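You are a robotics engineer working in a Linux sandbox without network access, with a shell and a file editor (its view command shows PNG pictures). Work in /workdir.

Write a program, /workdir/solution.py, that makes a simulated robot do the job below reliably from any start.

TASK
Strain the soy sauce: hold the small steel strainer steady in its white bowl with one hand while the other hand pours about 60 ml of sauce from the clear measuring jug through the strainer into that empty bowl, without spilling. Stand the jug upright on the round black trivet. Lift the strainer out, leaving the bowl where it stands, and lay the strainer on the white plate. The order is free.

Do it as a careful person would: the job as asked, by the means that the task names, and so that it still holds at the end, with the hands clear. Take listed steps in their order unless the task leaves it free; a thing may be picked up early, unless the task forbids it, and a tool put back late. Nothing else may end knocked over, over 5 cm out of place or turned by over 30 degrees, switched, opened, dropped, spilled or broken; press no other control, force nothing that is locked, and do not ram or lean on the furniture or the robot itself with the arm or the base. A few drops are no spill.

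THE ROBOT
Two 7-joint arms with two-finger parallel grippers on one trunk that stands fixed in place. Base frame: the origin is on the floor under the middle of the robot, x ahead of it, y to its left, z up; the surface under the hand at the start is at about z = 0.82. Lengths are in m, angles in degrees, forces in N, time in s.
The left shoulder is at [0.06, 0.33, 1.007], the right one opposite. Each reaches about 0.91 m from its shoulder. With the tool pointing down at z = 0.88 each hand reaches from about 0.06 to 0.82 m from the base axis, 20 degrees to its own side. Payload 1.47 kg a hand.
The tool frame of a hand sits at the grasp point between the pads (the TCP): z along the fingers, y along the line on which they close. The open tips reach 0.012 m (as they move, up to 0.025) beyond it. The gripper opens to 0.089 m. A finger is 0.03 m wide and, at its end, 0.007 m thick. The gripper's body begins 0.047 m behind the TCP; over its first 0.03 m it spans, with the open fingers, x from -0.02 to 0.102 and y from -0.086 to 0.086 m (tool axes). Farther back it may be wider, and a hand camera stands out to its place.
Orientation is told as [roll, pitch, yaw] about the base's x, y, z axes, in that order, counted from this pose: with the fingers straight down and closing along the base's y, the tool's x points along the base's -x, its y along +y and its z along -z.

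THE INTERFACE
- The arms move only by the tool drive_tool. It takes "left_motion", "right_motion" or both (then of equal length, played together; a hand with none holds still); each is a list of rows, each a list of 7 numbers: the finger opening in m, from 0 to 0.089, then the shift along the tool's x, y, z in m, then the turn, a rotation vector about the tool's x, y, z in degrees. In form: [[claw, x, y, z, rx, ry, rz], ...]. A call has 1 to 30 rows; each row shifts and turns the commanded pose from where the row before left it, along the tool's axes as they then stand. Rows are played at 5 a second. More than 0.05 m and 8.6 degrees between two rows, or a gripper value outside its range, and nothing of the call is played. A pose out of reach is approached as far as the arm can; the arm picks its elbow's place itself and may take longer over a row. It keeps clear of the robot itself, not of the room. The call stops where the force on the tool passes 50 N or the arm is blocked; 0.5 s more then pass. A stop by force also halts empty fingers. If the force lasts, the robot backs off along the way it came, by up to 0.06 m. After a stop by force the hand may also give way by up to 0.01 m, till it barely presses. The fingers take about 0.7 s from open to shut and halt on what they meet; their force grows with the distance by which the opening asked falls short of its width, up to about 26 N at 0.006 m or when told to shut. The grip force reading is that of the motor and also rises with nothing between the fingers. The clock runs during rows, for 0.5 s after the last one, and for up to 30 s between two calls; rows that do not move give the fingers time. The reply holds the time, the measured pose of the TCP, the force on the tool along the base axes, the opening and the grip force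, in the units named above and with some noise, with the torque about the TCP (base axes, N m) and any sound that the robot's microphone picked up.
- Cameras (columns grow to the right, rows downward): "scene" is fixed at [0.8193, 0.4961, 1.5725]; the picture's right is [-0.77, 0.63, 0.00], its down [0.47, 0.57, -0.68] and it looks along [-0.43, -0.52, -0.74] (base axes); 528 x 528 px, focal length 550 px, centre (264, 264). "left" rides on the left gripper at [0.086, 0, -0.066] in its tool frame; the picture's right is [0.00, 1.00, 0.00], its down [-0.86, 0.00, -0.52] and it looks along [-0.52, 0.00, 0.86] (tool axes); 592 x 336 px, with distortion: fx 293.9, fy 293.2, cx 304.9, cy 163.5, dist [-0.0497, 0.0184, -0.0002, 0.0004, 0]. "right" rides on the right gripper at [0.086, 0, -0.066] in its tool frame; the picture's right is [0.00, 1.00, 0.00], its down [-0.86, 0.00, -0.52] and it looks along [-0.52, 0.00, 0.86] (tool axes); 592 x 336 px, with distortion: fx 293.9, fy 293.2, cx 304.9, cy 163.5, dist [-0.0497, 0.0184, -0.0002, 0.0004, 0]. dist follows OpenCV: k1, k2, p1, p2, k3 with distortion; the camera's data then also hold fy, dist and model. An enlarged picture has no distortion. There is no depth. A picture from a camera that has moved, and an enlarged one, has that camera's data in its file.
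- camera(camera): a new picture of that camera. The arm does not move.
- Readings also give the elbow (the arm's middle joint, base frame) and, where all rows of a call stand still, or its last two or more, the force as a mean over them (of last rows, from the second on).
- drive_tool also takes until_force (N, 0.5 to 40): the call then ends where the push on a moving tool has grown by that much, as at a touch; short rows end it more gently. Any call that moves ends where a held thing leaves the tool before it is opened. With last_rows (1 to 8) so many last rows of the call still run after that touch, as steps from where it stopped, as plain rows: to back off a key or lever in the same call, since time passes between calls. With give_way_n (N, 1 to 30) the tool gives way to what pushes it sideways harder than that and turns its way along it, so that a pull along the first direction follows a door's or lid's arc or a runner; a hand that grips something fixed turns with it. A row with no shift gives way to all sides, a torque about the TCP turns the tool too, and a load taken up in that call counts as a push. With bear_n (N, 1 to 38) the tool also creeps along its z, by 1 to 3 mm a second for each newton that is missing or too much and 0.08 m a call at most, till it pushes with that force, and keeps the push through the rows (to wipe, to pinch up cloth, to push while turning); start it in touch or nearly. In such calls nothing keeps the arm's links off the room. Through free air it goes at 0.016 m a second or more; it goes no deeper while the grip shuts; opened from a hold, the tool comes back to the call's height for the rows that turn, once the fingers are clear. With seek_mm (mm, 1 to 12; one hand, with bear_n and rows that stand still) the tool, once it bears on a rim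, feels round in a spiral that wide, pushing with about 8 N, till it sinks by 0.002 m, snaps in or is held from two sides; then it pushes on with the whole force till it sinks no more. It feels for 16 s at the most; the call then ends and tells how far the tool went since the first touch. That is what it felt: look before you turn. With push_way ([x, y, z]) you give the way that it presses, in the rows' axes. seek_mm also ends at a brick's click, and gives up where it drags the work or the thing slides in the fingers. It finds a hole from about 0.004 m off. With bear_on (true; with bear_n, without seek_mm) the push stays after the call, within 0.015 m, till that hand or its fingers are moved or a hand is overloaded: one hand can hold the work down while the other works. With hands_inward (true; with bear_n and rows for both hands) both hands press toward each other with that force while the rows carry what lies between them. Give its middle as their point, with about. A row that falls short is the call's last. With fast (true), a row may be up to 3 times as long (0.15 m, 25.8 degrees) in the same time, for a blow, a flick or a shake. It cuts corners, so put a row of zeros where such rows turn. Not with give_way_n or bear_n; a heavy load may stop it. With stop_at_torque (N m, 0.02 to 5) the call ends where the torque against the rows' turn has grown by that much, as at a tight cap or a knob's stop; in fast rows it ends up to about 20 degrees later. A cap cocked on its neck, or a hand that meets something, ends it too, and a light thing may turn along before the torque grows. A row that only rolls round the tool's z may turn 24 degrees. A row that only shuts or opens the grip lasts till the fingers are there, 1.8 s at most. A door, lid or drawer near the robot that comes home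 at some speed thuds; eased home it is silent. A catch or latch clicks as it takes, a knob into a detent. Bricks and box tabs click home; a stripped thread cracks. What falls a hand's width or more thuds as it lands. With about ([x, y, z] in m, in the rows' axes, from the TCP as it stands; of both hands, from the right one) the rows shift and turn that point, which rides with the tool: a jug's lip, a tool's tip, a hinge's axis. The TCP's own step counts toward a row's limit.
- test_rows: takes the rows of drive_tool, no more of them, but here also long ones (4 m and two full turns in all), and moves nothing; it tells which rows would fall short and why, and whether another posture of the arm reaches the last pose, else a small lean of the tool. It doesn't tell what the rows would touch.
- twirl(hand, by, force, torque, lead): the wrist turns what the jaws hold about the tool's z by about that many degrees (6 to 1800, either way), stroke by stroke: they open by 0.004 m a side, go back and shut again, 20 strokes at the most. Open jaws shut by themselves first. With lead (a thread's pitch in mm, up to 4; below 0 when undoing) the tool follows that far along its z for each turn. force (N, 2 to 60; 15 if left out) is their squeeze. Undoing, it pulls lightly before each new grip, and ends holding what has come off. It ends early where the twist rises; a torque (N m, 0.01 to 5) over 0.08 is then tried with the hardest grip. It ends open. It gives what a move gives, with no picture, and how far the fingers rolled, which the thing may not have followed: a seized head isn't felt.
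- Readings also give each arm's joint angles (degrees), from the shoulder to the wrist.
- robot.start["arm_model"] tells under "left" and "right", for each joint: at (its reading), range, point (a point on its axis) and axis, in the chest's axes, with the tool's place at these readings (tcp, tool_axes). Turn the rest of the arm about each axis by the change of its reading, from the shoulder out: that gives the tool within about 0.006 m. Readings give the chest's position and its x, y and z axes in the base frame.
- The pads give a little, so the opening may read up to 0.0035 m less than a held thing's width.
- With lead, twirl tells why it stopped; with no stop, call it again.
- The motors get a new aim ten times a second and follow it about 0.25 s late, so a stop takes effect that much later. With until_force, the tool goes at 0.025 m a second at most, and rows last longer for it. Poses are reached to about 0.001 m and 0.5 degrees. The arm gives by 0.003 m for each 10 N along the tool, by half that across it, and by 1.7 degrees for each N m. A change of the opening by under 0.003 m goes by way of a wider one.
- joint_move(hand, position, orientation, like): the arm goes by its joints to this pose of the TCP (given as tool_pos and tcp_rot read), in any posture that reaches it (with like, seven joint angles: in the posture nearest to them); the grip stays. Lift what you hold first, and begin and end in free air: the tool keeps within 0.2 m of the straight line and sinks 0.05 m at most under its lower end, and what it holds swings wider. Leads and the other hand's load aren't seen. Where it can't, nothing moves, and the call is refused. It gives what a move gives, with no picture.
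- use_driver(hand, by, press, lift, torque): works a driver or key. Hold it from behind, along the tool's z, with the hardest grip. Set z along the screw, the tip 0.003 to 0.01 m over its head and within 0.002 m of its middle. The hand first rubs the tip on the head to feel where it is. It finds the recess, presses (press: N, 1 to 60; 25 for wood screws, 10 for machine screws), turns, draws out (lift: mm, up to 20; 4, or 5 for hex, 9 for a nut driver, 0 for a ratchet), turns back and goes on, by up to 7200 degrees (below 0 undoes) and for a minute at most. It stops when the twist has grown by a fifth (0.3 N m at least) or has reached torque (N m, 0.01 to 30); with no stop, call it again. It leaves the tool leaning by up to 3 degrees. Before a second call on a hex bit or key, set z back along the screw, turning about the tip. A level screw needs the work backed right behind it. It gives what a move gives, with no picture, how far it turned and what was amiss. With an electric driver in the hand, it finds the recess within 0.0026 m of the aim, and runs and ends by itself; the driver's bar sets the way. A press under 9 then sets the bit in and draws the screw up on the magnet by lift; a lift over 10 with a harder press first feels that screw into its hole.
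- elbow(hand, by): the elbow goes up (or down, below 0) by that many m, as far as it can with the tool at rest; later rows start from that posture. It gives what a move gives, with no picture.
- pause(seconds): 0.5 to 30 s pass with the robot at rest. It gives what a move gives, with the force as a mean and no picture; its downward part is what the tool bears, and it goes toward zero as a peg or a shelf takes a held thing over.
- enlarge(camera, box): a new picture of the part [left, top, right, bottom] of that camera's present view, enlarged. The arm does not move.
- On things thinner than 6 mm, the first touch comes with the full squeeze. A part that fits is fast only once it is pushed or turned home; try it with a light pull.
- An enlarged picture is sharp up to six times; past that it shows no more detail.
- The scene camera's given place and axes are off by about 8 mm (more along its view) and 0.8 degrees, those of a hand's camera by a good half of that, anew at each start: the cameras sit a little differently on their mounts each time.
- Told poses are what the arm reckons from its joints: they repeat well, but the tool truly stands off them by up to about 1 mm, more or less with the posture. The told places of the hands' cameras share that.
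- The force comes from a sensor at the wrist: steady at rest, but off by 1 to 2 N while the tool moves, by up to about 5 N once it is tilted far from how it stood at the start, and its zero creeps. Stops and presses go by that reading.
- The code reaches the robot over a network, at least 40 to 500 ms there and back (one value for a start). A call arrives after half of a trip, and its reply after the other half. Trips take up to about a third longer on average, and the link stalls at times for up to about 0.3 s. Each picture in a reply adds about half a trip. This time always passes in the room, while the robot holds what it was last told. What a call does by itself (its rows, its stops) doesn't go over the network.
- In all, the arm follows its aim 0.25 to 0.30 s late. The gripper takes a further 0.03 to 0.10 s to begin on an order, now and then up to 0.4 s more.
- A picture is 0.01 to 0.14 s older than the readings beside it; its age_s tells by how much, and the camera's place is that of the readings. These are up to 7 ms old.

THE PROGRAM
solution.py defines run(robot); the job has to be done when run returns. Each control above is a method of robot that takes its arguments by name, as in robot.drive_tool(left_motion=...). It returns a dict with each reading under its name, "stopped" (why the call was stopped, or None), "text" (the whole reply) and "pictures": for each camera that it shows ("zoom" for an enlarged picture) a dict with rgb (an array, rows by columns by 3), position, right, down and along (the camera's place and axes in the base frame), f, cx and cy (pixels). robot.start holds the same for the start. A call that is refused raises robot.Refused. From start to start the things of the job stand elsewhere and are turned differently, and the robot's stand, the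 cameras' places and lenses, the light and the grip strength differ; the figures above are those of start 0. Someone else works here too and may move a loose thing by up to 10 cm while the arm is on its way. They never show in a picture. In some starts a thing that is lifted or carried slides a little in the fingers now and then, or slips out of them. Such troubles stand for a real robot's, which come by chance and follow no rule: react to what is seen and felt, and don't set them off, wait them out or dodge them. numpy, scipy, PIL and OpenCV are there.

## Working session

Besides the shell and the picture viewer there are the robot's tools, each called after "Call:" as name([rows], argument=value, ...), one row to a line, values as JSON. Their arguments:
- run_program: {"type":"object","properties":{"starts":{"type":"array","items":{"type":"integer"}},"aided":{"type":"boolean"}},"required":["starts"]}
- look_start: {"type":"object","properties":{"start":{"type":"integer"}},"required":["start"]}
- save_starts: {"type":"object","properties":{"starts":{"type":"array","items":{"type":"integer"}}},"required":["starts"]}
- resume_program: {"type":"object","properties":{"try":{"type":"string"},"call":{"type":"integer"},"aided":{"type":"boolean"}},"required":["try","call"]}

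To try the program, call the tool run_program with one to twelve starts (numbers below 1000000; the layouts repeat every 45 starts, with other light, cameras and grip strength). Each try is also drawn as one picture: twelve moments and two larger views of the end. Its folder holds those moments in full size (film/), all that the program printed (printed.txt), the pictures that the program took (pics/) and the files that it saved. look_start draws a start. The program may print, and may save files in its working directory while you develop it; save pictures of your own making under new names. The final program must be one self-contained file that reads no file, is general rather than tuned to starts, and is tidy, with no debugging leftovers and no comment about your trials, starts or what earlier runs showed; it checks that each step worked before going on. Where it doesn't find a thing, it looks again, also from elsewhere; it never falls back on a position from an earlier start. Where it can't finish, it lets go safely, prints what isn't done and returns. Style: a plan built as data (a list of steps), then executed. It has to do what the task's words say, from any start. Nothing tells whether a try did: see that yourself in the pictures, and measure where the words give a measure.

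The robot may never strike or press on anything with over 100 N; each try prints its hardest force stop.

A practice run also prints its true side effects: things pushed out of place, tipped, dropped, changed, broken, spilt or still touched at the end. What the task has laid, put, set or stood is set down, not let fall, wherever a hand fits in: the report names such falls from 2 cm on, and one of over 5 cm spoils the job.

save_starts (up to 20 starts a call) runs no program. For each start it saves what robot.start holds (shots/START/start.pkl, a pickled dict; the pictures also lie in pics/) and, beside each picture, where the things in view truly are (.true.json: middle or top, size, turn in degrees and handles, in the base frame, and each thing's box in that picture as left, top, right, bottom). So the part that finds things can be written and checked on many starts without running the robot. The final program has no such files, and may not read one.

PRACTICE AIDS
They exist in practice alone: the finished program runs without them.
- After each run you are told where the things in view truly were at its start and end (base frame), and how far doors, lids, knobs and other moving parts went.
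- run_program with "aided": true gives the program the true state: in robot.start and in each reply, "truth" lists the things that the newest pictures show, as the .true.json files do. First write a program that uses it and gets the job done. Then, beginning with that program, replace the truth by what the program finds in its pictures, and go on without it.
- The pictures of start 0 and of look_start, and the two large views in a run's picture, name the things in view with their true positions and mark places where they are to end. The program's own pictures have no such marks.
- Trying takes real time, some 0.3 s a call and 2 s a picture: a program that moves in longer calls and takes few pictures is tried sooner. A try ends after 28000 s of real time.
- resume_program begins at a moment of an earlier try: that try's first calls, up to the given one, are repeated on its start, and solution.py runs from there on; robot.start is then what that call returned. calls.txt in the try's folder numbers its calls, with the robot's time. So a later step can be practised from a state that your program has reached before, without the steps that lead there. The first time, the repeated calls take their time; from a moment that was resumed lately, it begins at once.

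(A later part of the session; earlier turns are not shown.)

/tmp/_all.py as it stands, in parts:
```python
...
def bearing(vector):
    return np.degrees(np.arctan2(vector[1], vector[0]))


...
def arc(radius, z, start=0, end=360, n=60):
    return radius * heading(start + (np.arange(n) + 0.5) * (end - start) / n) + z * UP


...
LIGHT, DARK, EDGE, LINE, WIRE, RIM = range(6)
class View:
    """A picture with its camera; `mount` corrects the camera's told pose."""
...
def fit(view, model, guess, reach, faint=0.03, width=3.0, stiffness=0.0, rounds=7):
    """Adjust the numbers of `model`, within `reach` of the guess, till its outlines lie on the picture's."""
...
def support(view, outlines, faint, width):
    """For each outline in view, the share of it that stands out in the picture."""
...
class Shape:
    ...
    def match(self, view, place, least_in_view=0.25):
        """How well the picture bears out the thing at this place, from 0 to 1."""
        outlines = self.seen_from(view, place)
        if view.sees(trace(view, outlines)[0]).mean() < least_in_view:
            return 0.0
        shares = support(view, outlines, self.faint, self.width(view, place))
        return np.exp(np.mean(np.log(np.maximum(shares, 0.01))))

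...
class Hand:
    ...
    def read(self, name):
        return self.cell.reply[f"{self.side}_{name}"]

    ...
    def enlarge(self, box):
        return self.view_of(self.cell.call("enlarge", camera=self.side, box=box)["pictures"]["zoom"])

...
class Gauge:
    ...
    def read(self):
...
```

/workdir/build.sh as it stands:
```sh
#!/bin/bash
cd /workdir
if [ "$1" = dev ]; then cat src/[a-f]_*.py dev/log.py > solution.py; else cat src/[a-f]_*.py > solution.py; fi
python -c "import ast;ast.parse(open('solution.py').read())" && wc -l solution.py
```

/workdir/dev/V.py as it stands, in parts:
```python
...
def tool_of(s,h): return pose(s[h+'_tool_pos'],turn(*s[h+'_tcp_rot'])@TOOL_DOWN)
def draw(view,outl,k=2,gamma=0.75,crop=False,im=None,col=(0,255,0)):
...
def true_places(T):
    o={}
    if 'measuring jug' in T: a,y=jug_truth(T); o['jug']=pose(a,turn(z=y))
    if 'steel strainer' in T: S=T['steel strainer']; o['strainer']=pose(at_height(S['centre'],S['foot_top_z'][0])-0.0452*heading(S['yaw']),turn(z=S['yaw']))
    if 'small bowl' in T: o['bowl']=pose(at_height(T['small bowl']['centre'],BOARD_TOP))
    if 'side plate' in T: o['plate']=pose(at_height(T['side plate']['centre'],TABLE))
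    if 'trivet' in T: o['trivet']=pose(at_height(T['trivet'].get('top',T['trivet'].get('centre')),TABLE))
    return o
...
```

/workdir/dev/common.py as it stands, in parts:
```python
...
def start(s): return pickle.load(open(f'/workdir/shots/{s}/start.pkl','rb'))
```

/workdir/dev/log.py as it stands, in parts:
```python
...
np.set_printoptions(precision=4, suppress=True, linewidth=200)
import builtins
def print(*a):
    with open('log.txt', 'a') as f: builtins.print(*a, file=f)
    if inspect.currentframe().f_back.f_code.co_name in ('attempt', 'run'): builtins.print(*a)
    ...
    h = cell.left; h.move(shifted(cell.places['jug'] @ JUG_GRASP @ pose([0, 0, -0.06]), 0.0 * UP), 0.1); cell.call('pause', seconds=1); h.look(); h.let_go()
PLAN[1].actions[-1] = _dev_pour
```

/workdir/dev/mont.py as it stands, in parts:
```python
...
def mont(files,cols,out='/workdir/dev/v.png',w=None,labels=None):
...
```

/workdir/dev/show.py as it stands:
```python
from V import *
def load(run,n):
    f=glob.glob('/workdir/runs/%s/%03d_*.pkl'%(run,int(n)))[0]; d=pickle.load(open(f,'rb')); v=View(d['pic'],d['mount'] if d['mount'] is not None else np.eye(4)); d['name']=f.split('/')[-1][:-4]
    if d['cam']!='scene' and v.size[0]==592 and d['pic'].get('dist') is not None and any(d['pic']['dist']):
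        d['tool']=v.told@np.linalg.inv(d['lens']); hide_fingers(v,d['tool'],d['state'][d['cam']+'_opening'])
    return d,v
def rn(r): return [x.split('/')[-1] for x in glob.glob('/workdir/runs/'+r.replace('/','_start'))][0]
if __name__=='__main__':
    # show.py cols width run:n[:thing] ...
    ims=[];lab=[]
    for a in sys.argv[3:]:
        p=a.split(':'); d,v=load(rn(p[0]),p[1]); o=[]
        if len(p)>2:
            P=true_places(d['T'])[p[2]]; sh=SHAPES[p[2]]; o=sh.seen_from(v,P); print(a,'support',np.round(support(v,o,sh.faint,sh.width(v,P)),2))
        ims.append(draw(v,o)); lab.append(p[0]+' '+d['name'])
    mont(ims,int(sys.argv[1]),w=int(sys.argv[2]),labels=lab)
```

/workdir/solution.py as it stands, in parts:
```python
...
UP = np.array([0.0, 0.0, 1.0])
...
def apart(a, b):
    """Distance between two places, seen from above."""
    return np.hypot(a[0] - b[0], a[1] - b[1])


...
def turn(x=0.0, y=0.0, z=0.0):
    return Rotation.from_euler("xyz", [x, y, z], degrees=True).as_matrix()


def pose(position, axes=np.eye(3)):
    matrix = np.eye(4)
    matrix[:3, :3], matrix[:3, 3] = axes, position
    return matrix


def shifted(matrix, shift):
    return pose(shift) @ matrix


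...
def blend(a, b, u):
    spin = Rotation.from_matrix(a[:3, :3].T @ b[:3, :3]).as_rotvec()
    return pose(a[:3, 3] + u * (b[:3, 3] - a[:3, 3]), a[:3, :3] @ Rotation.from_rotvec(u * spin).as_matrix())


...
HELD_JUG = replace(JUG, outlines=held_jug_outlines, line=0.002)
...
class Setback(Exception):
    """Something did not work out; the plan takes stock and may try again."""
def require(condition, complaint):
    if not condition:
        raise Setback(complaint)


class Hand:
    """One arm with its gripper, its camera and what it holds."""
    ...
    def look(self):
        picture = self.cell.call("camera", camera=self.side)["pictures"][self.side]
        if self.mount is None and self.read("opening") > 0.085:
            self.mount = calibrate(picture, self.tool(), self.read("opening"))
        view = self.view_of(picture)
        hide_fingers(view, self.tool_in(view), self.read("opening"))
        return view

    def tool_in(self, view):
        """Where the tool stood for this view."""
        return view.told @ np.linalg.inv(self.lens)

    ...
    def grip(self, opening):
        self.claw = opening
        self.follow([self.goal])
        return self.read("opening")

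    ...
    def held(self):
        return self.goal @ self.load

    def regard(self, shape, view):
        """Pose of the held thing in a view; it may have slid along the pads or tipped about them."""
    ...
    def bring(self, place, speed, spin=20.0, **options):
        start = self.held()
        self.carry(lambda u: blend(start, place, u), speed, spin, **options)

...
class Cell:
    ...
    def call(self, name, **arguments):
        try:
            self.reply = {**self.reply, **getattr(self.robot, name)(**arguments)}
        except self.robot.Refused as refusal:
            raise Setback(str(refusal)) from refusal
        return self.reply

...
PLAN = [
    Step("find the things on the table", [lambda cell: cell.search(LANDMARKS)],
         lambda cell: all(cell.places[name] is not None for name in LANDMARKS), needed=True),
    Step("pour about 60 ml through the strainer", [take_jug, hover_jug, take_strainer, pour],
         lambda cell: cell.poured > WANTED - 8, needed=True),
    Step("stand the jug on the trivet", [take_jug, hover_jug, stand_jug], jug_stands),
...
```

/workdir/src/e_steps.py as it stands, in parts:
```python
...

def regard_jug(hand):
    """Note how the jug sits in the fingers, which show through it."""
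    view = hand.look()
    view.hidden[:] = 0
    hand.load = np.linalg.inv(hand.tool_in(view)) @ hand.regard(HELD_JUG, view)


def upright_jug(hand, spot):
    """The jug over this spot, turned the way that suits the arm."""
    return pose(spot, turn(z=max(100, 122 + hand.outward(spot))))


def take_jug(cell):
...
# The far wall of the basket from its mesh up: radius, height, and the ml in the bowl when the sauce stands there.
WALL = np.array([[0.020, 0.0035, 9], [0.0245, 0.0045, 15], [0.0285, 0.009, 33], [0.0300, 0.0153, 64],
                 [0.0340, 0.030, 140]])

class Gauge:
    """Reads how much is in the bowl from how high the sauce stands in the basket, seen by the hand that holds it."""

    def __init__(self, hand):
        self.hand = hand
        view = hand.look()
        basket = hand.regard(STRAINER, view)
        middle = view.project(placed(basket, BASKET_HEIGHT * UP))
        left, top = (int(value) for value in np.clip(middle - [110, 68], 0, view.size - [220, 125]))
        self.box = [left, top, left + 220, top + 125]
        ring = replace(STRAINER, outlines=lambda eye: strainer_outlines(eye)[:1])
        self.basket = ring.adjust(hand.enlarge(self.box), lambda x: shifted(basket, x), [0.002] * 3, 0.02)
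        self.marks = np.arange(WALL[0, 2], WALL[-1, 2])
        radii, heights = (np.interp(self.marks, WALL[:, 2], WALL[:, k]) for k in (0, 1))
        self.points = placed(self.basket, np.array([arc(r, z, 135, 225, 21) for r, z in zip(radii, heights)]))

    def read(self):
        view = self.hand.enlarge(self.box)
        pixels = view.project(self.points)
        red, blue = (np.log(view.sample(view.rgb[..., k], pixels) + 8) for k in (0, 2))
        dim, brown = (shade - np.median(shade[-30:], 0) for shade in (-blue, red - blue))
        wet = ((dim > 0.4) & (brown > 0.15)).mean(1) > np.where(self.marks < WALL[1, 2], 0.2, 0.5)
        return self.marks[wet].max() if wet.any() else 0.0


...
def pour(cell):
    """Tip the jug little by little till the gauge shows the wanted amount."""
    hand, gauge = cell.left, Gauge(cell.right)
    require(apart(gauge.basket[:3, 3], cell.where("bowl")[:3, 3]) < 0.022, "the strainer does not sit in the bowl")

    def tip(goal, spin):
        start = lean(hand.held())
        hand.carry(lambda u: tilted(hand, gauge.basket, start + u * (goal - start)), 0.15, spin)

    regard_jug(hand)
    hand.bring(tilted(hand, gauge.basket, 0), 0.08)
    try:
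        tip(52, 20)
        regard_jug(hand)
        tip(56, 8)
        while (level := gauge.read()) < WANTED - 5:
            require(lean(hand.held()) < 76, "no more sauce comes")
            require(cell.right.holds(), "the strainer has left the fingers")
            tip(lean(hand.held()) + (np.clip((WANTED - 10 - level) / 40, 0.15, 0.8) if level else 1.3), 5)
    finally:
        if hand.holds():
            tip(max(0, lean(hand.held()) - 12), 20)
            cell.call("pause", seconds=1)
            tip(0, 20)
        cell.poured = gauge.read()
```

View /workdir/dev/v.png

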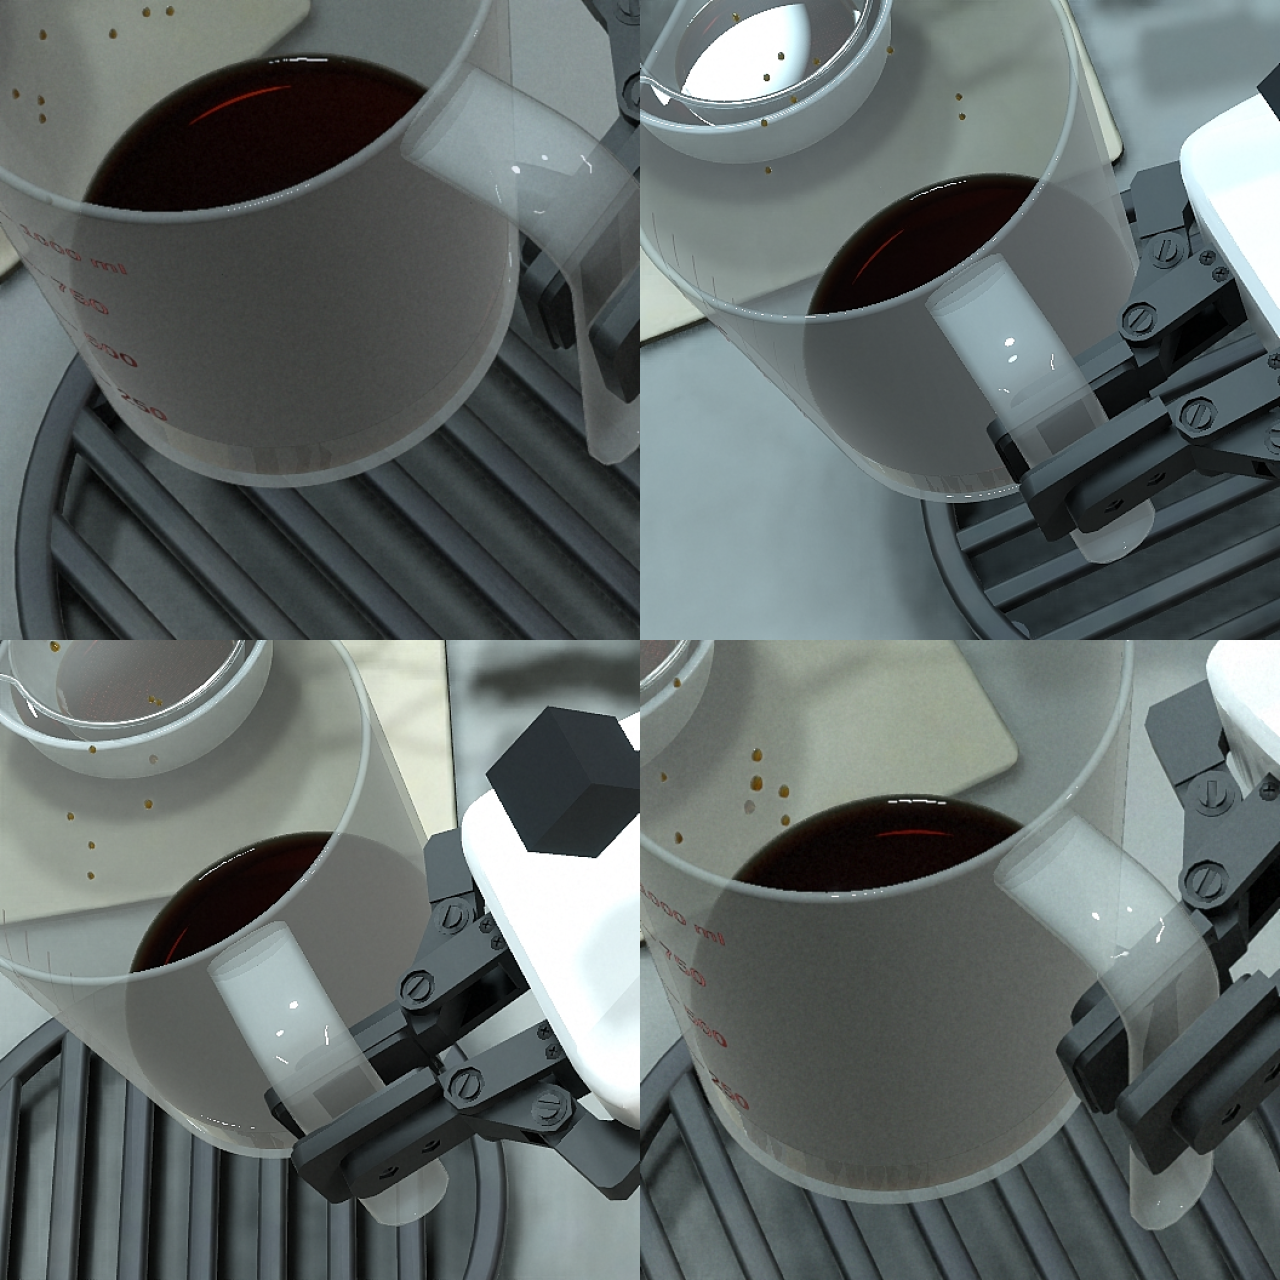

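```bash
cd /workdir/dev; ls ../runs/016_start28 | grep -c 'read.png'; grep -h GAUGE ../runs/016_start28/log.txt | awk '{printf "%s@%s ", $2,$4}'; cat > t12.py <<'E'
from show import *
fs=sorted(glob.glob('/workdir/runs/016_start28/*read.png')); fs=fs[-9:]
mont([cv2.imread(f) for f in fs],3,w=426,labels=[f.split('/')[-1][:3] for f in fs])
E
python t12.py; grep -A60 "pour.tip" ../runs/016_start28/log.txt | grep " t=" | tail -22 | cut -c1-100
```

```text
0
0.0@56.00 0.0@57.30 0.0@58.60 0.0@59.90 0.0@61.20 0.0@62.50 0.0@63.80 0.0@65.10 0.0@66.40 0.0@67.70 0.0@69.00 9.0@70.30 25.0@71.10 33.0@71.73 38.0@72.15 38.0@72.45 56.0@72.75 59.0@0.00 108   l t=156.4 drive[26] pour.tip [0.6141 0.2186 0.963 ] [  34    4  -14  138 -138   49  157] elb 1
110   l t=157.6 drive[2]  [0.6137 0.2171 0.9607] [  36    5  -13  137 -129   50  151] elb 1.29 F [0.
111   l t=158.9 pause[0] weigh.upthrust [0.6137 0.2173 0.9608] [  36    5  -13  137 -129   50  151] 
112   l t=160.1 pause[0] weigh.upthrust [0.6137 0.2173 0.9608] [  36    5  -13  137 -129   50  151] 
113   l t=161.3 pause[0] weigh.upthrust [0.6137 0.2173 0.9608] [  36    5  -13  137 -129   50  151] 
115   l t=163.3 drive[6] hover_jug.bring [0.6232 0.2754 0.9637] [  30    4  -16  138 -140   48  158]
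118   l t=168.2 drive[5] stand_jug.bring [0.6251 0.2751 0.9515] [  32    9  -15  140 -141   59  165]
119   l t=169.4 pause[0] stand_jug.lower.upthrust [0.6252 0.2754 0.952 ] [  32    9  -15  140 -141  
120   l t=171.9 drive[13] stand_jug.lower.shift [0.6255 0.2752 0.943 ] [  32   10  -15  140 -142   6
121   l t=173.1 pause[0] stand_jug.lower.upthrust [0.6255 0.2753 0.9429] [  32   10  -15  140 -142  
122   l t=174.4 drive[1] stand_jug.let_go.grip [0.6254 0.2753 0.9427] [  32   10  -15  140 -142   61
123   l t=176.2 drive[6] stand_jug.let_go [0.5769 0.2617 0.9464] [  34    3  -12  148 -137   64  164
124   l t=178.1 drive[6] stand_jug.let_go.rise.shift [0.5766 0.2618 1.0699] [  32  -16  -12  145 -13
125   l t=180.5 joint[0] jug_stands.swing.travel [0.5361 0.1666 1.1282] [ 33 -22  -5 130 -53  39  70
127   r t=184.7 drive[12] lay_strainer.bring [ 0.557  -0.0307  0.9276] [  39    9   -2  131 -127   3
128   l t=187.3 pause[0] lay_strainer [0.5361 0.1668 1.1277] [ 33 -22  -5 130 -53  39  70] elb 1.30 
130   r t=188.8 drive[3] lay_strainer.shift [ 0.5569 -0.0298  0.9345] [  39    8   -2  130 -126   36
131   r t=191.9 drive[12] lay_strainer.bring [ 0.4495 -0.0959  0.9344] [ 50   6   8 134 -74  75 138]
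132   r t=196.2 drive[18] lay_strainer.bring [ 0.3716 -0.2681  0.9168] [ 42  13   0 126 -40  99 153]
134   r t=199.2 drive[10] lay_strainer.bring [ 0.3734 -0.2689  0.8745] [ 41  19   0 127 -40  94 157]
135   r t=200.2 drive[1] lay_strainer.let_go.grip [ 0.3734 -0.269   0.8745] [ 41  19   0 127 -40  94
136   r t=202.7 drive[9] lay_strainer.let_go.rise.shift [ 0.3736 -0.2689  1.0716] [ 42   0   2 117 -Traceback (most recent call last):
  File "/workdir/dev/t12.py", line 3, in <module>
    mont([cv2.imread(f) for f in fs],3,w=426,labels=[f.split('/')[-1][:3] for f in fs])
    ~~~~^^^^^^^^^^^^^^^^^^^^^^^^^^^^^^^^^^^^^^^^^^^^^^^^^^^^^^^^^^^^^^^^^^^^^^^^^^^^^^^
  File "/workdir/dev/mont.py", line 14, in mont
    cv2.imwrite(out,np.vstack(rows))
                    ~~~~~~~~~^^^^^^
    return _nx.concatenate(arrs, 0, dtype=dtype, casting=casting)
           ~~~~~~~~~~~~~~~^^^^^^^^^^^^^^^^^^^^^^^^^^^^^^^^^^^^^^^
ValueError: need at least one array to concatenate
```

View /workdir/dev/v.png

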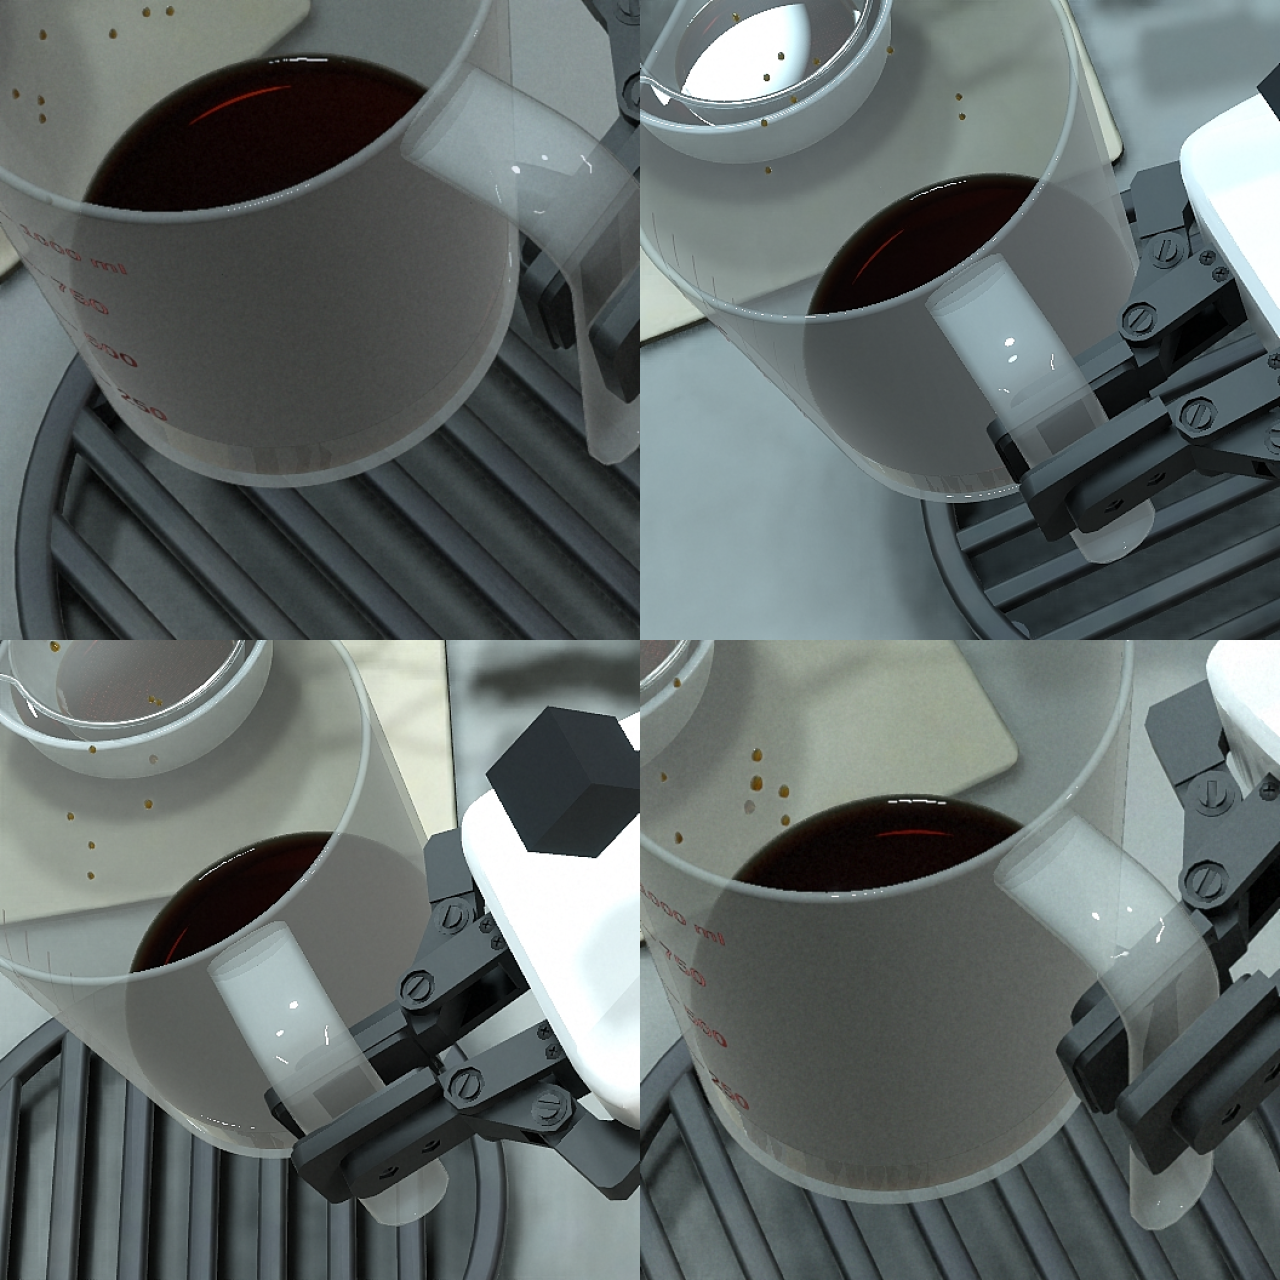

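```bash
cd /workdir/dev; cat > t12.py <<'E'
from show import *
fs=sorted(glob.glob('/workdir/runs/%s/*read.enlarge.png'%rn(sys.argv[1]))); fs=fs[-9:]
mont([cv2.imread(f) for f in fs],3,w=426,labels=[f.split('/')[-1][:3] for f in fs])
E
python t12.py 016/28
```

```text
(no output)
```

View /workdir/dev/v.png

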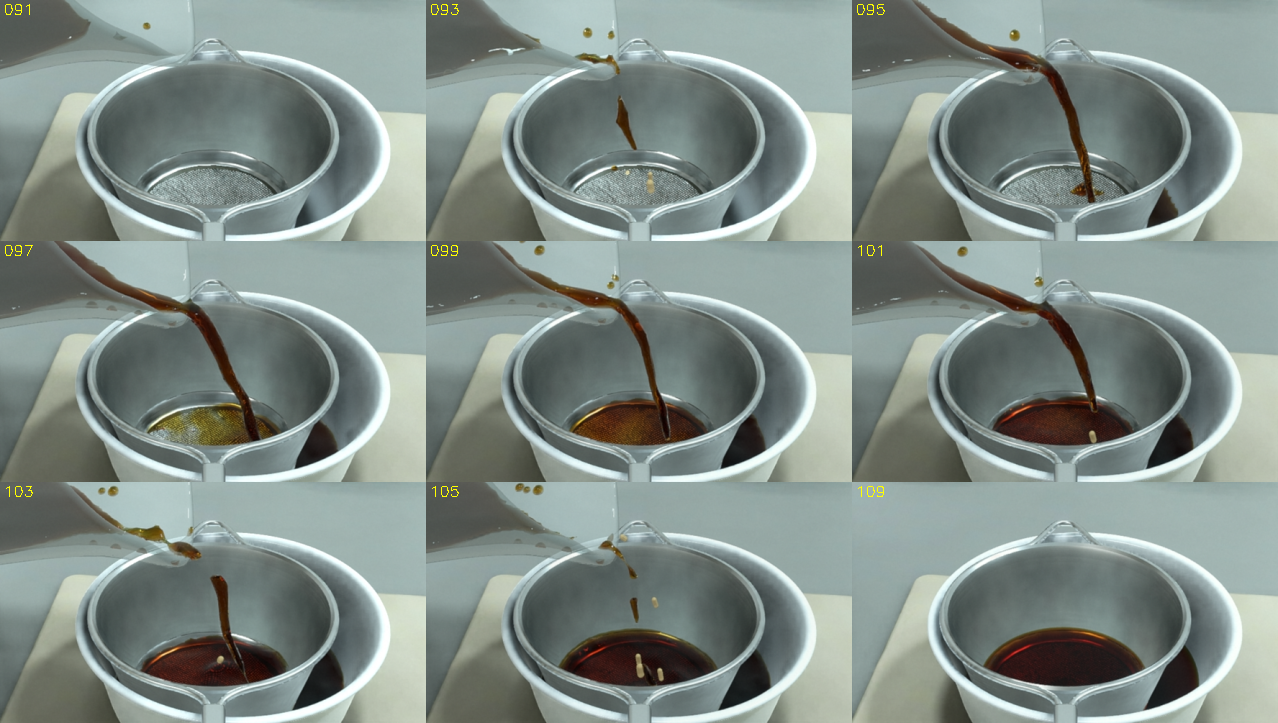

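```bash
cd /workdir/dev; cat > vol2.py <<'E'
from show import *
ims=[]; R=[]
for D in sorted(glob.glob('/workdir/runs/'+sys.argv[1]+'*')):
    fs=sorted(glob.glob(D+'/*_s_weigh.pkl'))
    if len(fs)<2: continue
    hs=[]
    for f in (fs[0],fs[-1]):
        d=pickle.load(open(f,'rb')); v=View(d['pic']); v.grey=np.log(cv2.GaussianBlur(v.rgb.mean(2),(0,0),1.0)+25)
        c=true_places(d['T'])['jug'][:3,3]
        tool=tool_of(d['state'],'left'); 
        eye=v.camera[:3,3]
        T=d['T']['measuring jug']; c=np.array([*c[:2],T['foot_top_z'][0]])
        far=bearing(eye-c)+180; ax=v.camera[:3,:3]
        # foot (near edge) and shore, shifted together in the picture plane
        def model(x):
            o=c+ax@[x[0],x[1],0]; h=x[2]
            return [(o+arc(0.0483+0.05*(h-0.026),h,far-45,far+45,40),DARK),(o+arc(0.0483+0.05*(h-0.026),h,far+70,far+100,12),DARK),(o+arc(0.0483+0.05*(h-0.026),h,far-100,far-70,12),DARK),(o+arc(0.0492,0.0005,far+130,far+230,50),EDGE)]
        best=None
        for x0,y0 in product((-0.012,0,0.012),repeat=2):
            x=fit(v,model,[x0,y0,0.023],[0.008,0.008,0.007],faint=0.03,rounds=8); s=np.mean(support(v,model(x),0.03,3) or [0])
            if best is None or s>best[0]: best=(s,x)
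        hs.append(best); ims.append(draw(v,model(best[1]),k=1))
    g=[l.strip()[6:11] for l in open(D+'/log.txt') if l.startswith('About')]
    print(D.split('/')[-1],'level %.1f -> %.1f drop %.1f'%(hs[0][1][2]*1e3,hs[1][1][2]*1e3,(hs[0][1][2]-hs[1][1][2])*1e3),'s %.2f %.2f'%(hs[0][0],hs[1][0]),g)
mont(ims[:12],4,w=320)
E
python vol2.py 016
```

```text
016_start11 level 26.4 -> 19.5 drop 6.9 s 0.73 0.72 ['59 ml']
016_start17 level 30.7 -> 34.3 drop -3.6 s 0.64 0.65 ['64 ml']
016_start18 level 28.3 -> 20.3 drop 8.0 s 0.79 0.81 ['61 ml']
016_start19 level 28.8 -> 21.6 drop 7.2 s 0.70 0.58 ['60 ml']
016_start20 level 24.9 -> 17.6 drop 7.3 s 0.97 0.89 ['62 ml']
016_start21 level 25.7 -> 18.4 drop 7.4 s 0.85 0.87 ['63 ml']
016_start23 level 26.3 -> 35.8 drop -9.5 s 0.86 0.91 ['61 ml']
016_start27 level 29.2 -> 21.3 drop 7.9 s 0.75 0.85 ['60 ml']
016_start28 level 28.2 -> 20.8 drop 7.4 s 0.69 0.72 ['59 ml']
016_start8 level 25.9 -> 18.5 drop 7.5 s 0.85 0.81 ['62 ml']
```

View /workdir/dev/v.png

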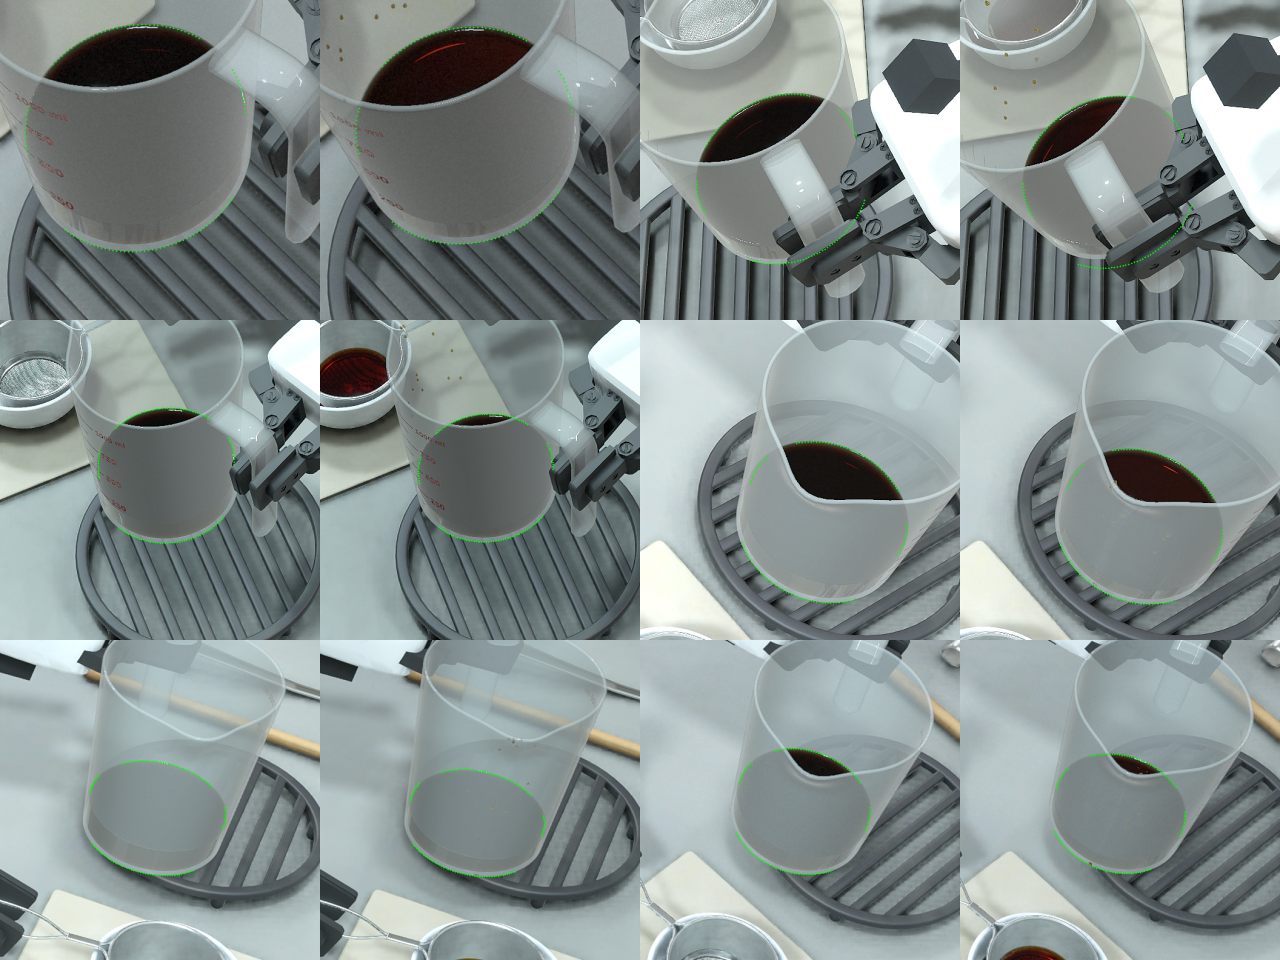

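```bash
cd /workdir; python - <<'E'
p='src/e_steps.py'; s=open(p).read()
old=s[s.index('WALL = np.array('):s.index('class Gauge')]
s=s.replace(old,'''WALL = np.array([[0.020, 0.0035, 8], [0.0245, 0.0045, 14], [0.0285, 0.009, 31], [0.0300, 0.0153, 60],
                 [0.0340, 0.030, 132]])


''')
open(p,'w').write(s)
E
cd dev; cat > inh.py <<'E'
import sys,glob,re
for D in sorted(glob.glob('/workdir/runs/'+sys.argv[1]+'*')):
    out=[];ms=[];tag=''
    for l in open(D+'/log.txt'):
        if re.match(r'\d\d\d_',l): ms=[]; tag=l[:3]
        elif 'match' in l: ms.append(float(l.split()[2]))
        elif 'INHAND jug' in l:
            x=re.findall(r'-?\d+\.?\d*',l); out.append('%s:%.2f(%d) %s/%s'%(tag,max(ms),len(ms),x[0],x[4]))
    print(D.split('/')[-1][4:],' | '.join(out))
E
python inh.py 016; python show.py 2 640 016/8:32 016/17:115 016/28:60 016/11:52
```

```text
start11 033:0.57(1) 0.8/-0.7 | 044:0.65(1) -0.1/-1.6 | 052:0.57(1) -0.8/-2.7 | 055:0.76(1) 3.7/-5.7 | 101:0.69(1) 2.9/-6.
start17 044:0.55(1) -0.1/-0.4 | 056:0.61(1) 1.4/-2.8 | 064:0.68(1) 1.2/-3.5 | 067:0.77(1) 1.8/-3.9 | 115:0.52(24) 4.2/-10.8
start18 031:0.50(24) 0.9/-1.4 | 042:0.59(1) 2.4/-3.2 | 050:0.77(1) 0.9/-2.7 | 053:0.74(1) 1.5/-3.6 | 101:0.70(1) 2.4/-3.3
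start19 031:0.50(24) 0.9/-0.2 | 042:0.61(1) 0.1/-0.4 | 050:0.68(1) -0.3/-0.8 | 053:0.73(1) 0.1/-0.9 | 101:0.70(1) 0.2/-0.7
start20 031:0.51(24) 2.3/-0.7 | 042:0.64(1) 1./-1. | 050:0.74(1) -0.3/-1.1 | 053:0.70(1) 0.1/-1. | 101:0.66(1) 0.3/-0.9
start21 031:0.53(24) -2.4/-0.9 | 042:0.67(1) -2.4/-0.8 | 050:0.73(1) -0.2/-1.8 | 053:0.82(1) -0.2/-1.9 | 099:0.64(1) -1.3/-2.1
start23 044:0.51(24) -0.4/-1.9 | 055:0.61(1) 1.1/-2.1 | 063:0.74(1) -1.5/-1.6 | 066:0.72(1) 2.3/-5. | 112:0.69(1) 3.1/-7.2
start27 031:0.63(1) 2./-0.4 | 043:0.67(1) 1.1/0.1 | 051:0.77(1) 1.1/-0.5 | 054:0.78(1) 0.6/-0.4 | 102:0.57(1) 0./-0.8
start28 049:0.39(24) 1.7/-4. | 060:0.50(24) 2./-0.6 | 068:0.68(1) -0.8/-1.2 | 071:0.68(1) -0.5/-2.1 | 117:0.54(24) -0.2/-8.5
start8 032:0.38(24) 0.3/-1.1 | 043:0.69(1) 3.1/-8.7 | 051:0.73(1) 3.4/-9. | 054:0.66(1) 3.3/-11.2 | 104:0.76(1) 4.1/-14.1
```

View /workdir/dev/v.png

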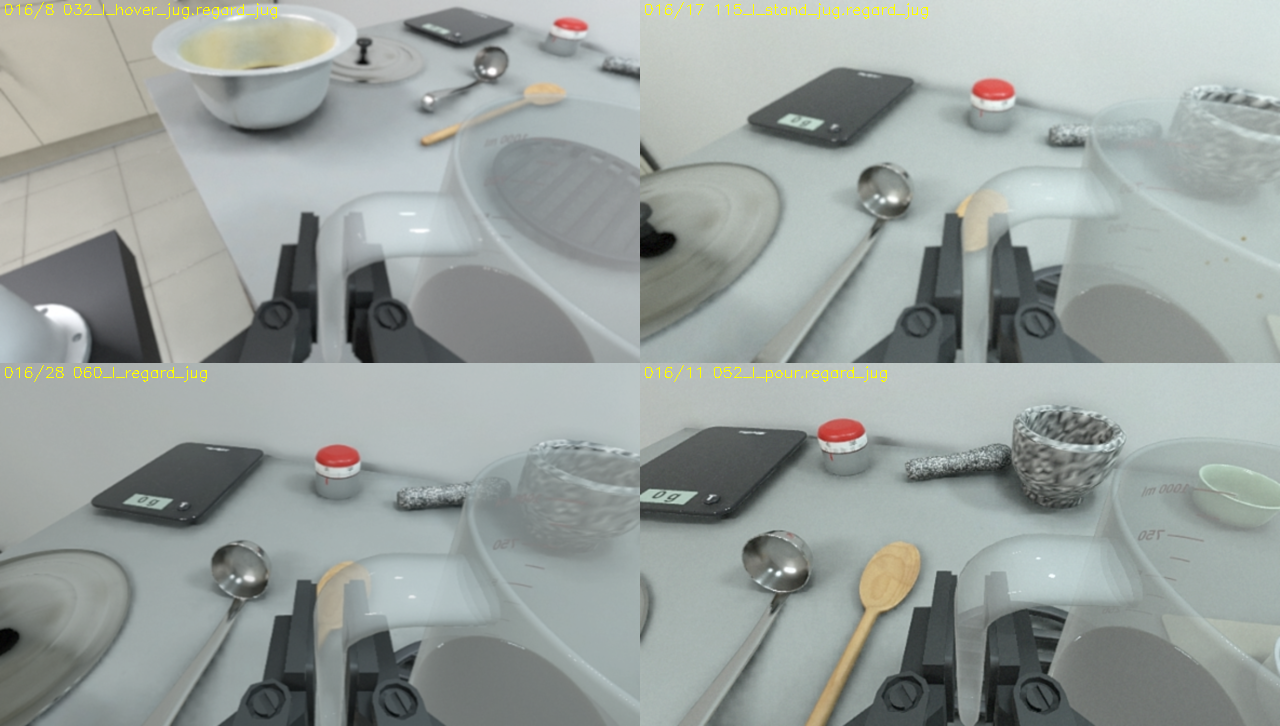

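```bash
cd /workdir; python - <<'E'
p='src/e_steps.py'; s=open(p).read()
old=s[s.index('def regard_jug(hand):'):s.index('def upright_jug(')]
new='''def regard_jug(hand):
    """Note how the jug sits in the fingers, which show through it; False if it can't be made out."""
    view = hand.look()
    view.hidden[:] = 0
    try:
        hand.load = np.linalg.inv(hand.tool_in(view)) @ hand.regard(HELD_JUG, view)
    except Setback:
        return False
    return True


'''
s=s.replace(old,new).replace('''        tip(52, 20)
        regard_jug(hand)
''','''        tip(52, 20)
        require(regard_jug(hand), "the jug's spout does not show over the strainer")
''')
open(p,'w').write(s)
p='dev/log.py'; s=open(p).read()
s=s.replace("PLAN[1].actions[-1] = _dev_pour","if WEIGH: PLAN[1].actions[-1] = _dev_pour").replace("import builtins\n","import builtins\nWEIGH = False\n")
open(p,'w').write(s)
E
cat > dev/mkfault.py <<'E'
import sys,pickle,numpy as np
# mkfault.py start:scenario ...
M={}
for a in sys.argv[1:]:
    s,k=a.split(':'); S=pickle.load(open(f'/workdir/shots/{s}/start.pkl','rb')); M[tuple(float(x) for x in S['left_tool_pos']+S['right_tool_pos'])]=k.split(',')
open('/workdir/solution.py','a').write('\n_SC = %r\n'%M+open('/workdir/dev/fault.py').read())
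E
cat > dev/fault.py <<'E'
_todo = []
_run = run
def run(robot):
    p = np.array(robot.start['left_tool_pos'] + robot.start['right_tool_pos'])
    _todo[:] = _SC[min(_SC, key=lambda k: np.abs(p - k).sum())]; builtins.print('faults', _todo)
    _run(robot); builtins.print('unused faults', _todo)
def _fire(k):
    if k in _todo: _todo.remove(k); print('FAULT', k); return True
def _bend(cell, name, dx, dy, yaw=0):
    cell.places[name] = shifted(cell.places[name], [dx, dy, 0]) @ pose(0, turn(z=yaw)); return cell.places[name]
_sj = sight_jug
def sight_jug(cell):
    if _fire('jug0'): _bend(cell, 'jug', 0.06, 0.08, 20)
    j = _sj(cell)
    if _fire('jug1'): j = _bend(cell, 'jug', 0.03, 0.04, 15)
    return j
_sl = slide_jug
def slide_jug(cell, jug, goal):
    j = _sl(cell, jug, goal)
    if _fire('jug2'): j = _bend(cell, 'jug', 0.05, 0.04, -10)
    return j
_hv = hover_jug
def hover_jug(cell):
    if _fire('trivet'): _bend(cell, 'trivet', -0.08, 0.05)
    if _fire('trivet_s'): _bend(cell, 'trivet', -0.025, 0.02)
    if _fire('jugdrop'):
        h = cell.left; h.bring(shifted(h.held(), 0.03 * UP), 0.04); h.grip(0.04); h.claw = 0; h.cell.call('pause', seconds=1)
        raise Setback('the jug has left the fingers (emulated)') if not h.grip(0) < 0 else None
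    _hv(cell)
_ts = take_strainer
def take_strainer(cell):
    if _fire('bowl'): _bend(cell, 'bowl', -0.05, -0.08)
    if _fire('bowl2'): _bend(cell, 'bowl', 0.07, -0.06)
    _ts(cell)
_ls = lay_strainer
def lay_strainer(cell):
    if _fire('plate'): _bend(cell, 'plate', 0.03, 0.095)
    if _fire('plate2'): _bend(cell, 'plate', 0.08, -0.06)
    if _fire('plate3'): _bend(cell, 'plate', -0.03, -0.095)
    _ls(cell)
_bring = Hand.bring
def _b(self, place, speed, *a, **k):
    if self.side == 'right' and speed == 0.15 and apart(place[:3, 3], self.cell.places['plate'][:3, 3]) < 0.04:
        if _fire('drop_way'): self.grip(0.055); self.grip(0); raise Setback('the strainer has left the fingers (emulated)')
        if _fire('drop_way2'):
            _bring(self, blend(self.held(), place, 0.35), speed); self.grip(0.055); self.grip(0); raise Setback('the strainer has left the fingers (emulated)')
    _bring(self, place, speed, *a, **k)
    if self.side == 'right' and speed == 0.15 and apart(place[:3, 3], self.cell.places['plate'][:3, 3]) < 0.04 and _fire('drop_plate'):
        self.grip(0.055); self.grip(0); raise Setback('the strainer has left the fingers (emulated)')
Hand.bring = _b
for _s in PLAN: _s.actions[:] = [globals().get(f.__name__, f) for f in _s.actions]
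E
./build.sh dev; python dev/mkfault.py 29:jug0,plate 31:jug1,trivet,drop_way 32:jug2,bowl,plate2 33:trivet_s,bowl2,drop_plate 34:plate3,drop_way2
```

```text
1170 solution.py
```

Call:
run_program(starts=[29,31,32,33,34], aided=true)

```text
start 29: the program ran to its end; ended at 174 s after 124 calls; force stops 0; side effects: none; picture: runs/017_start29/film.png
truly, at the start (base frame, m): steel strainer middle [0.687, 0.029, 0.851], turned -173.0 degrees; measuring jug middle [0.501, 0.225, 0.892], turned -30.0 degrees; small bowl middle [0.736, 0.029, 0.845], turned 91.0 degrees; trivet top [0.756, 0.22, 0.838], turned 177.0 degrees; side plate middle [0.426, -0.26, 0.83], turned 155.0 degrees
truly, at the end (base frame, m): steel strainer middle [0.42, -0.246, 0.849], turned 115.0 degrees; measuring jug middle [0.751, 0.237, 0.91], turned 114.0 degrees; small bowl middle [0.736, 0.029, 0.845], turned 92.0 degrees; trivet top [0.756, 0.22, 0.838], turned 177.0 degrees; side plate middle [0.426, -0.26, 0.83], turned 155.0 degrees; aluminium pot middle [0.44, 0.574, 0.876], turned -90.0 degrees; teaspoon middle [0.66, -0.321, 0.827], turned 10.0 degrees; chopping board middle [0.728, -0.041, 0.822], turned 91.0 degrees
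truly, parts that move: kitchen scale tare button slides from 0 (shut) to 2 (open) mm: -0 at the start, -0 to -0 on the way, -0 at the end; dial turns from 0 (shut) to 355 (open) degrees: 0 at the start, 0 to 0 on the way, 0 at the end
faults ['jug0', 'plate']
About 61 ml are in the bowl.
unused faults []

start 31: the program ran to its end; ended at 300 s after 195 calls; force stops 0; side effects: none; picture: runs/017_start31/film.png
truly, at the start (base frame, m): steel strainer middle [0.737, -0.028, 0.851], turned -173.0 degrees; measuring jug middle [0.515, 0.06, 0.892], turned -24.0 degrees; small bowl middle [0.786, -0.028, 0.845], turned 91.0 degrees; trivet top [0.76, 0.177, 0.838], turned -90.0 degrees; side plate middle [0.412, -0.181, 0.83], turned 163.0 degrees; right table drawer middle [0.521, -0.315, 0.721], slid to 0.0 (shut 0.0, open 0.32)
truly, at the end (base frame, m): steel strainer middle [0.406, -0.177, 0.849], turned 128.0 degrees; measuring jug middle [0.751, 0.187, 0.91], turned 110.0 degrees; small bowl middle [0.786, -0.028, 0.845], turned 92.0 degrees; trivet top [0.76, 0.177, 0.838], turned -90.0 degrees; side plate middle [0.412, -0.181, 0.83], turned 163.0 degrees; aluminium pot middle [0.49, 0.517, 0.876], turned -90.0 degrees
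truly, parts that move: right table drawer slides from 0 (shut) to 320 (open) mm: 0 at the start, 0 to 0 on the way, 0 at the end; kitchen scale tare button slides from 0 (shut) to 2 (open) mm: -0 at the start, -0 to -0 on the way, -0 at the end; dial turns from 0 (shut) to 355 (open) degrees: 0 at the start, 0 to 0 on the way, 0 at the end
faults ['jug1', 'trivet', 'drop_way']
pour about 60 ml through the strainer: the jug does not show where it was
lay the strainer on the plate: stopped in row 12 (right hand): the held thing left the tool; the commanded pose is now the measured one
lay the strainer on the plate: the strainer has left the fingers (emulated)
lay the strainer on the plate: the strainer does not show where it was
About 63 ml are in the bowl.
unused faults []

start 32: the program ran to its end; ended at 243 s after 152 calls; force stops 0; side effects: none; picture: runs/017_start32/film.png
truly, at the start (base frame, m): steel strainer middle [0.613, -0.045, 0.851], turned -173.0 degrees; measuring jug middle [0.349, 0.252, 0.892], turned 28.0 degrees; small bowl middle [0.662, -0.045, 0.845], turned 92.0 degrees; trivet top [0.636, 0.16, 0.838], turned -90.0 degrees; side plate middle [0.367, -0.155, 0.83], turned -172.0 degrees; teaspoon middle [0.586, -0.395, 0.827], turned 10.0 degrees; chopping board middle [0.654, -0.115, 0.822], turned 92.0 degrees; aluminium pot middle [0.366, 0.5, 0.876], turned -90.0 degrees
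truly, at the end (base frame, m): steel strainer middle [0.356, -0.142, 0.849], turned 129.0 degrees; measuring jug middle [0.633, 0.172, 0.91], turned 106.0 degrees; small bowl middle [0.662, -0.045, 0.845], turned 92.0 degrees; trivet top [0.636, 0.16, 0.838], turned -90.0 degrees; side plate middle [0.367, -0.155, 0.83], turned -172.0 degrees; aluminium pot middle [0.366, 0.5, 0.876], turned -90.0 degrees; chopping board middle [0.654, -0.115, 0.822], turned 91.0 degrees
truly, parts that move: left table drawer slides from 0 (shut) to 320 (open) mm: 0 at the start, 0 to 0 on the way, 0 at the end; kitchen scale tare button slides from 0 (shut) to 2 (open) mm: -0 at the start, -0 to -0 on the way, -0 at the end; dial turns from 0 (shut) to 355 (open) degrees: 0 at the start, 0 to 0 on the way, 0 at the end
faults ['jug2', 'bowl', 'plate2']
pour about 60 ml through the strainer: the jug does not show where it was
lay the strainer on the plate: stopped in row 12 (right hand): the held thing left the tool; the commanded pose is now the measured one
About 62 ml are in the bowl.
unused faults []

start 33: the program ran to its end; ended at 272 s after 147 calls; force stops 0; side effects: none; picture: runs/017_start33/film.png
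truly, at the start (base frame, m): steel strainer middle [0.637, 0.001, 0.851], turned -173.0 degrees; measuring jug middle [0.369, 0.068, 0.892], turned 15.0 degrees; small bowl middle [0.686, 0.001, 0.845], turned 91.0 degrees; trivet top [0.66, 0.207, 0.838], turned -90.0 degrees; side plate middle [0.335, -0.252, 0.83], turned -26.0 degrees; trivet middle [0.66, 0.207, 0.829], turned -90.0 degrees
truly, at the end (base frame, m): steel strainer middle [0.334, -0.231, 0.849], turned 107.0 degrees; measuring jug middle [0.629, 0.237, 0.91], turned 111.0 degrees; small bowl middle [0.686, 0.001, 0.845], turned 91.0 degrees; trivet top [0.66, 0.207, 0.838], turned -90.0 degrees; side plate middle [0.335, -0.252, 0.83], turned -26.0 degrees; aluminium pot middle [0.39, 0.547, 0.876], turned -90.0 degrees; chopping board middle [0.678, -0.069, 0.822], turned 91.0 degrees; teaspoon middle [0.61, -0.348, 0.827], turned 10.0 degrees
truly, parts that move: kitchen scale tare button slides from 0 (shut) to 2 (open) mm: -0 at the start, -0 to -0 on the way, -0 at the end; dial turns from 0 (shut) to 355 (open) degrees: 0 at the start, 0 to 0 on the way, 0 at the end
faults ['trivet_s', 'bowl2', 'drop_plate']
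stand the jug on the trivet: the trivet was not found
stand the jug on the trivet: the trivet was not found
stand the jug on the trivet: the trivet was not found
stand the jug on the trivet: the trivet was not found
lay the strainer on the plate: the strainer has left the fingers (emulated)
About 59 ml are in the bowl.
Not done: stand the jug on the trivet.
unused faults []

start 34: the program ran to its end; ended at 212 s after 150 calls; force stops 0; side effects: none; picture: runs/017_start34/film.png
truly, at the start (base frame, m): steel strainer middle [0.608, 0.055, 0.851], turned -173.0 degrees; measuring jug middle [0.362, 0.185, 0.892], turned 34.0 degrees; small bowl middle [0.657, 0.055, 0.845], turned 92.0 degrees; trivet top [0.631, 0.26, 0.838], turned -90.0 degrees; side plate middle [0.391, -0.234, 0.83], turned -87.0 degrees; trivet middle [0.631, 0.26, 0.829], turned -90.0 degrees; teaspoon middle [0.581, -0.295, 0.827], turned 10.0 degrees
truly, at the end (base frame, m): steel strainer middle [0.428, -0.164, 0.855], turned 131.0 degrees; measuring jug middle [0.629, 0.271, 0.91], turned 118.0 degrees; small bowl middle [0.657, 0.055, 0.845], turned 92.0 degrees; trivet top [0.631, 0.26, 0.838], turned -90.0 degrees; side plate middle [0.391, -0.234, 0.83], turned -87.0 degrees; aluminium pot middle [0.361, 0.6, 0.876], turned -90.0 degrees; chopping board middle [0.649, -0.015, 0.822], turned 91.0 degrees; teaspoon middle [0.581, -0.295, 0.827], turned 10.0 degrees
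truly, parts that move: left table drawer slides from 0 (shut) to 320 (open) mm: 0 at the start, 0 to 0 on the way, 0 at the end; kitchen scale tare button slides from 0 (shut) to 2 (open) mm: -0 at the start, -0 to -0 on the way, -0 at the end
faults ['plate3', 'drop_way2']
lay the strainer on the plate: the strainer has left the fingers (emulated)
lay the strainer on the plate: the strainer was not found
lay the strainer on the plate: the strainer was not found
lay the strainer on the plate: the strainer does not show where it was
About 63 ml are in the bowl.
Not done: lay the strainer on the plate.
unused faults []
```

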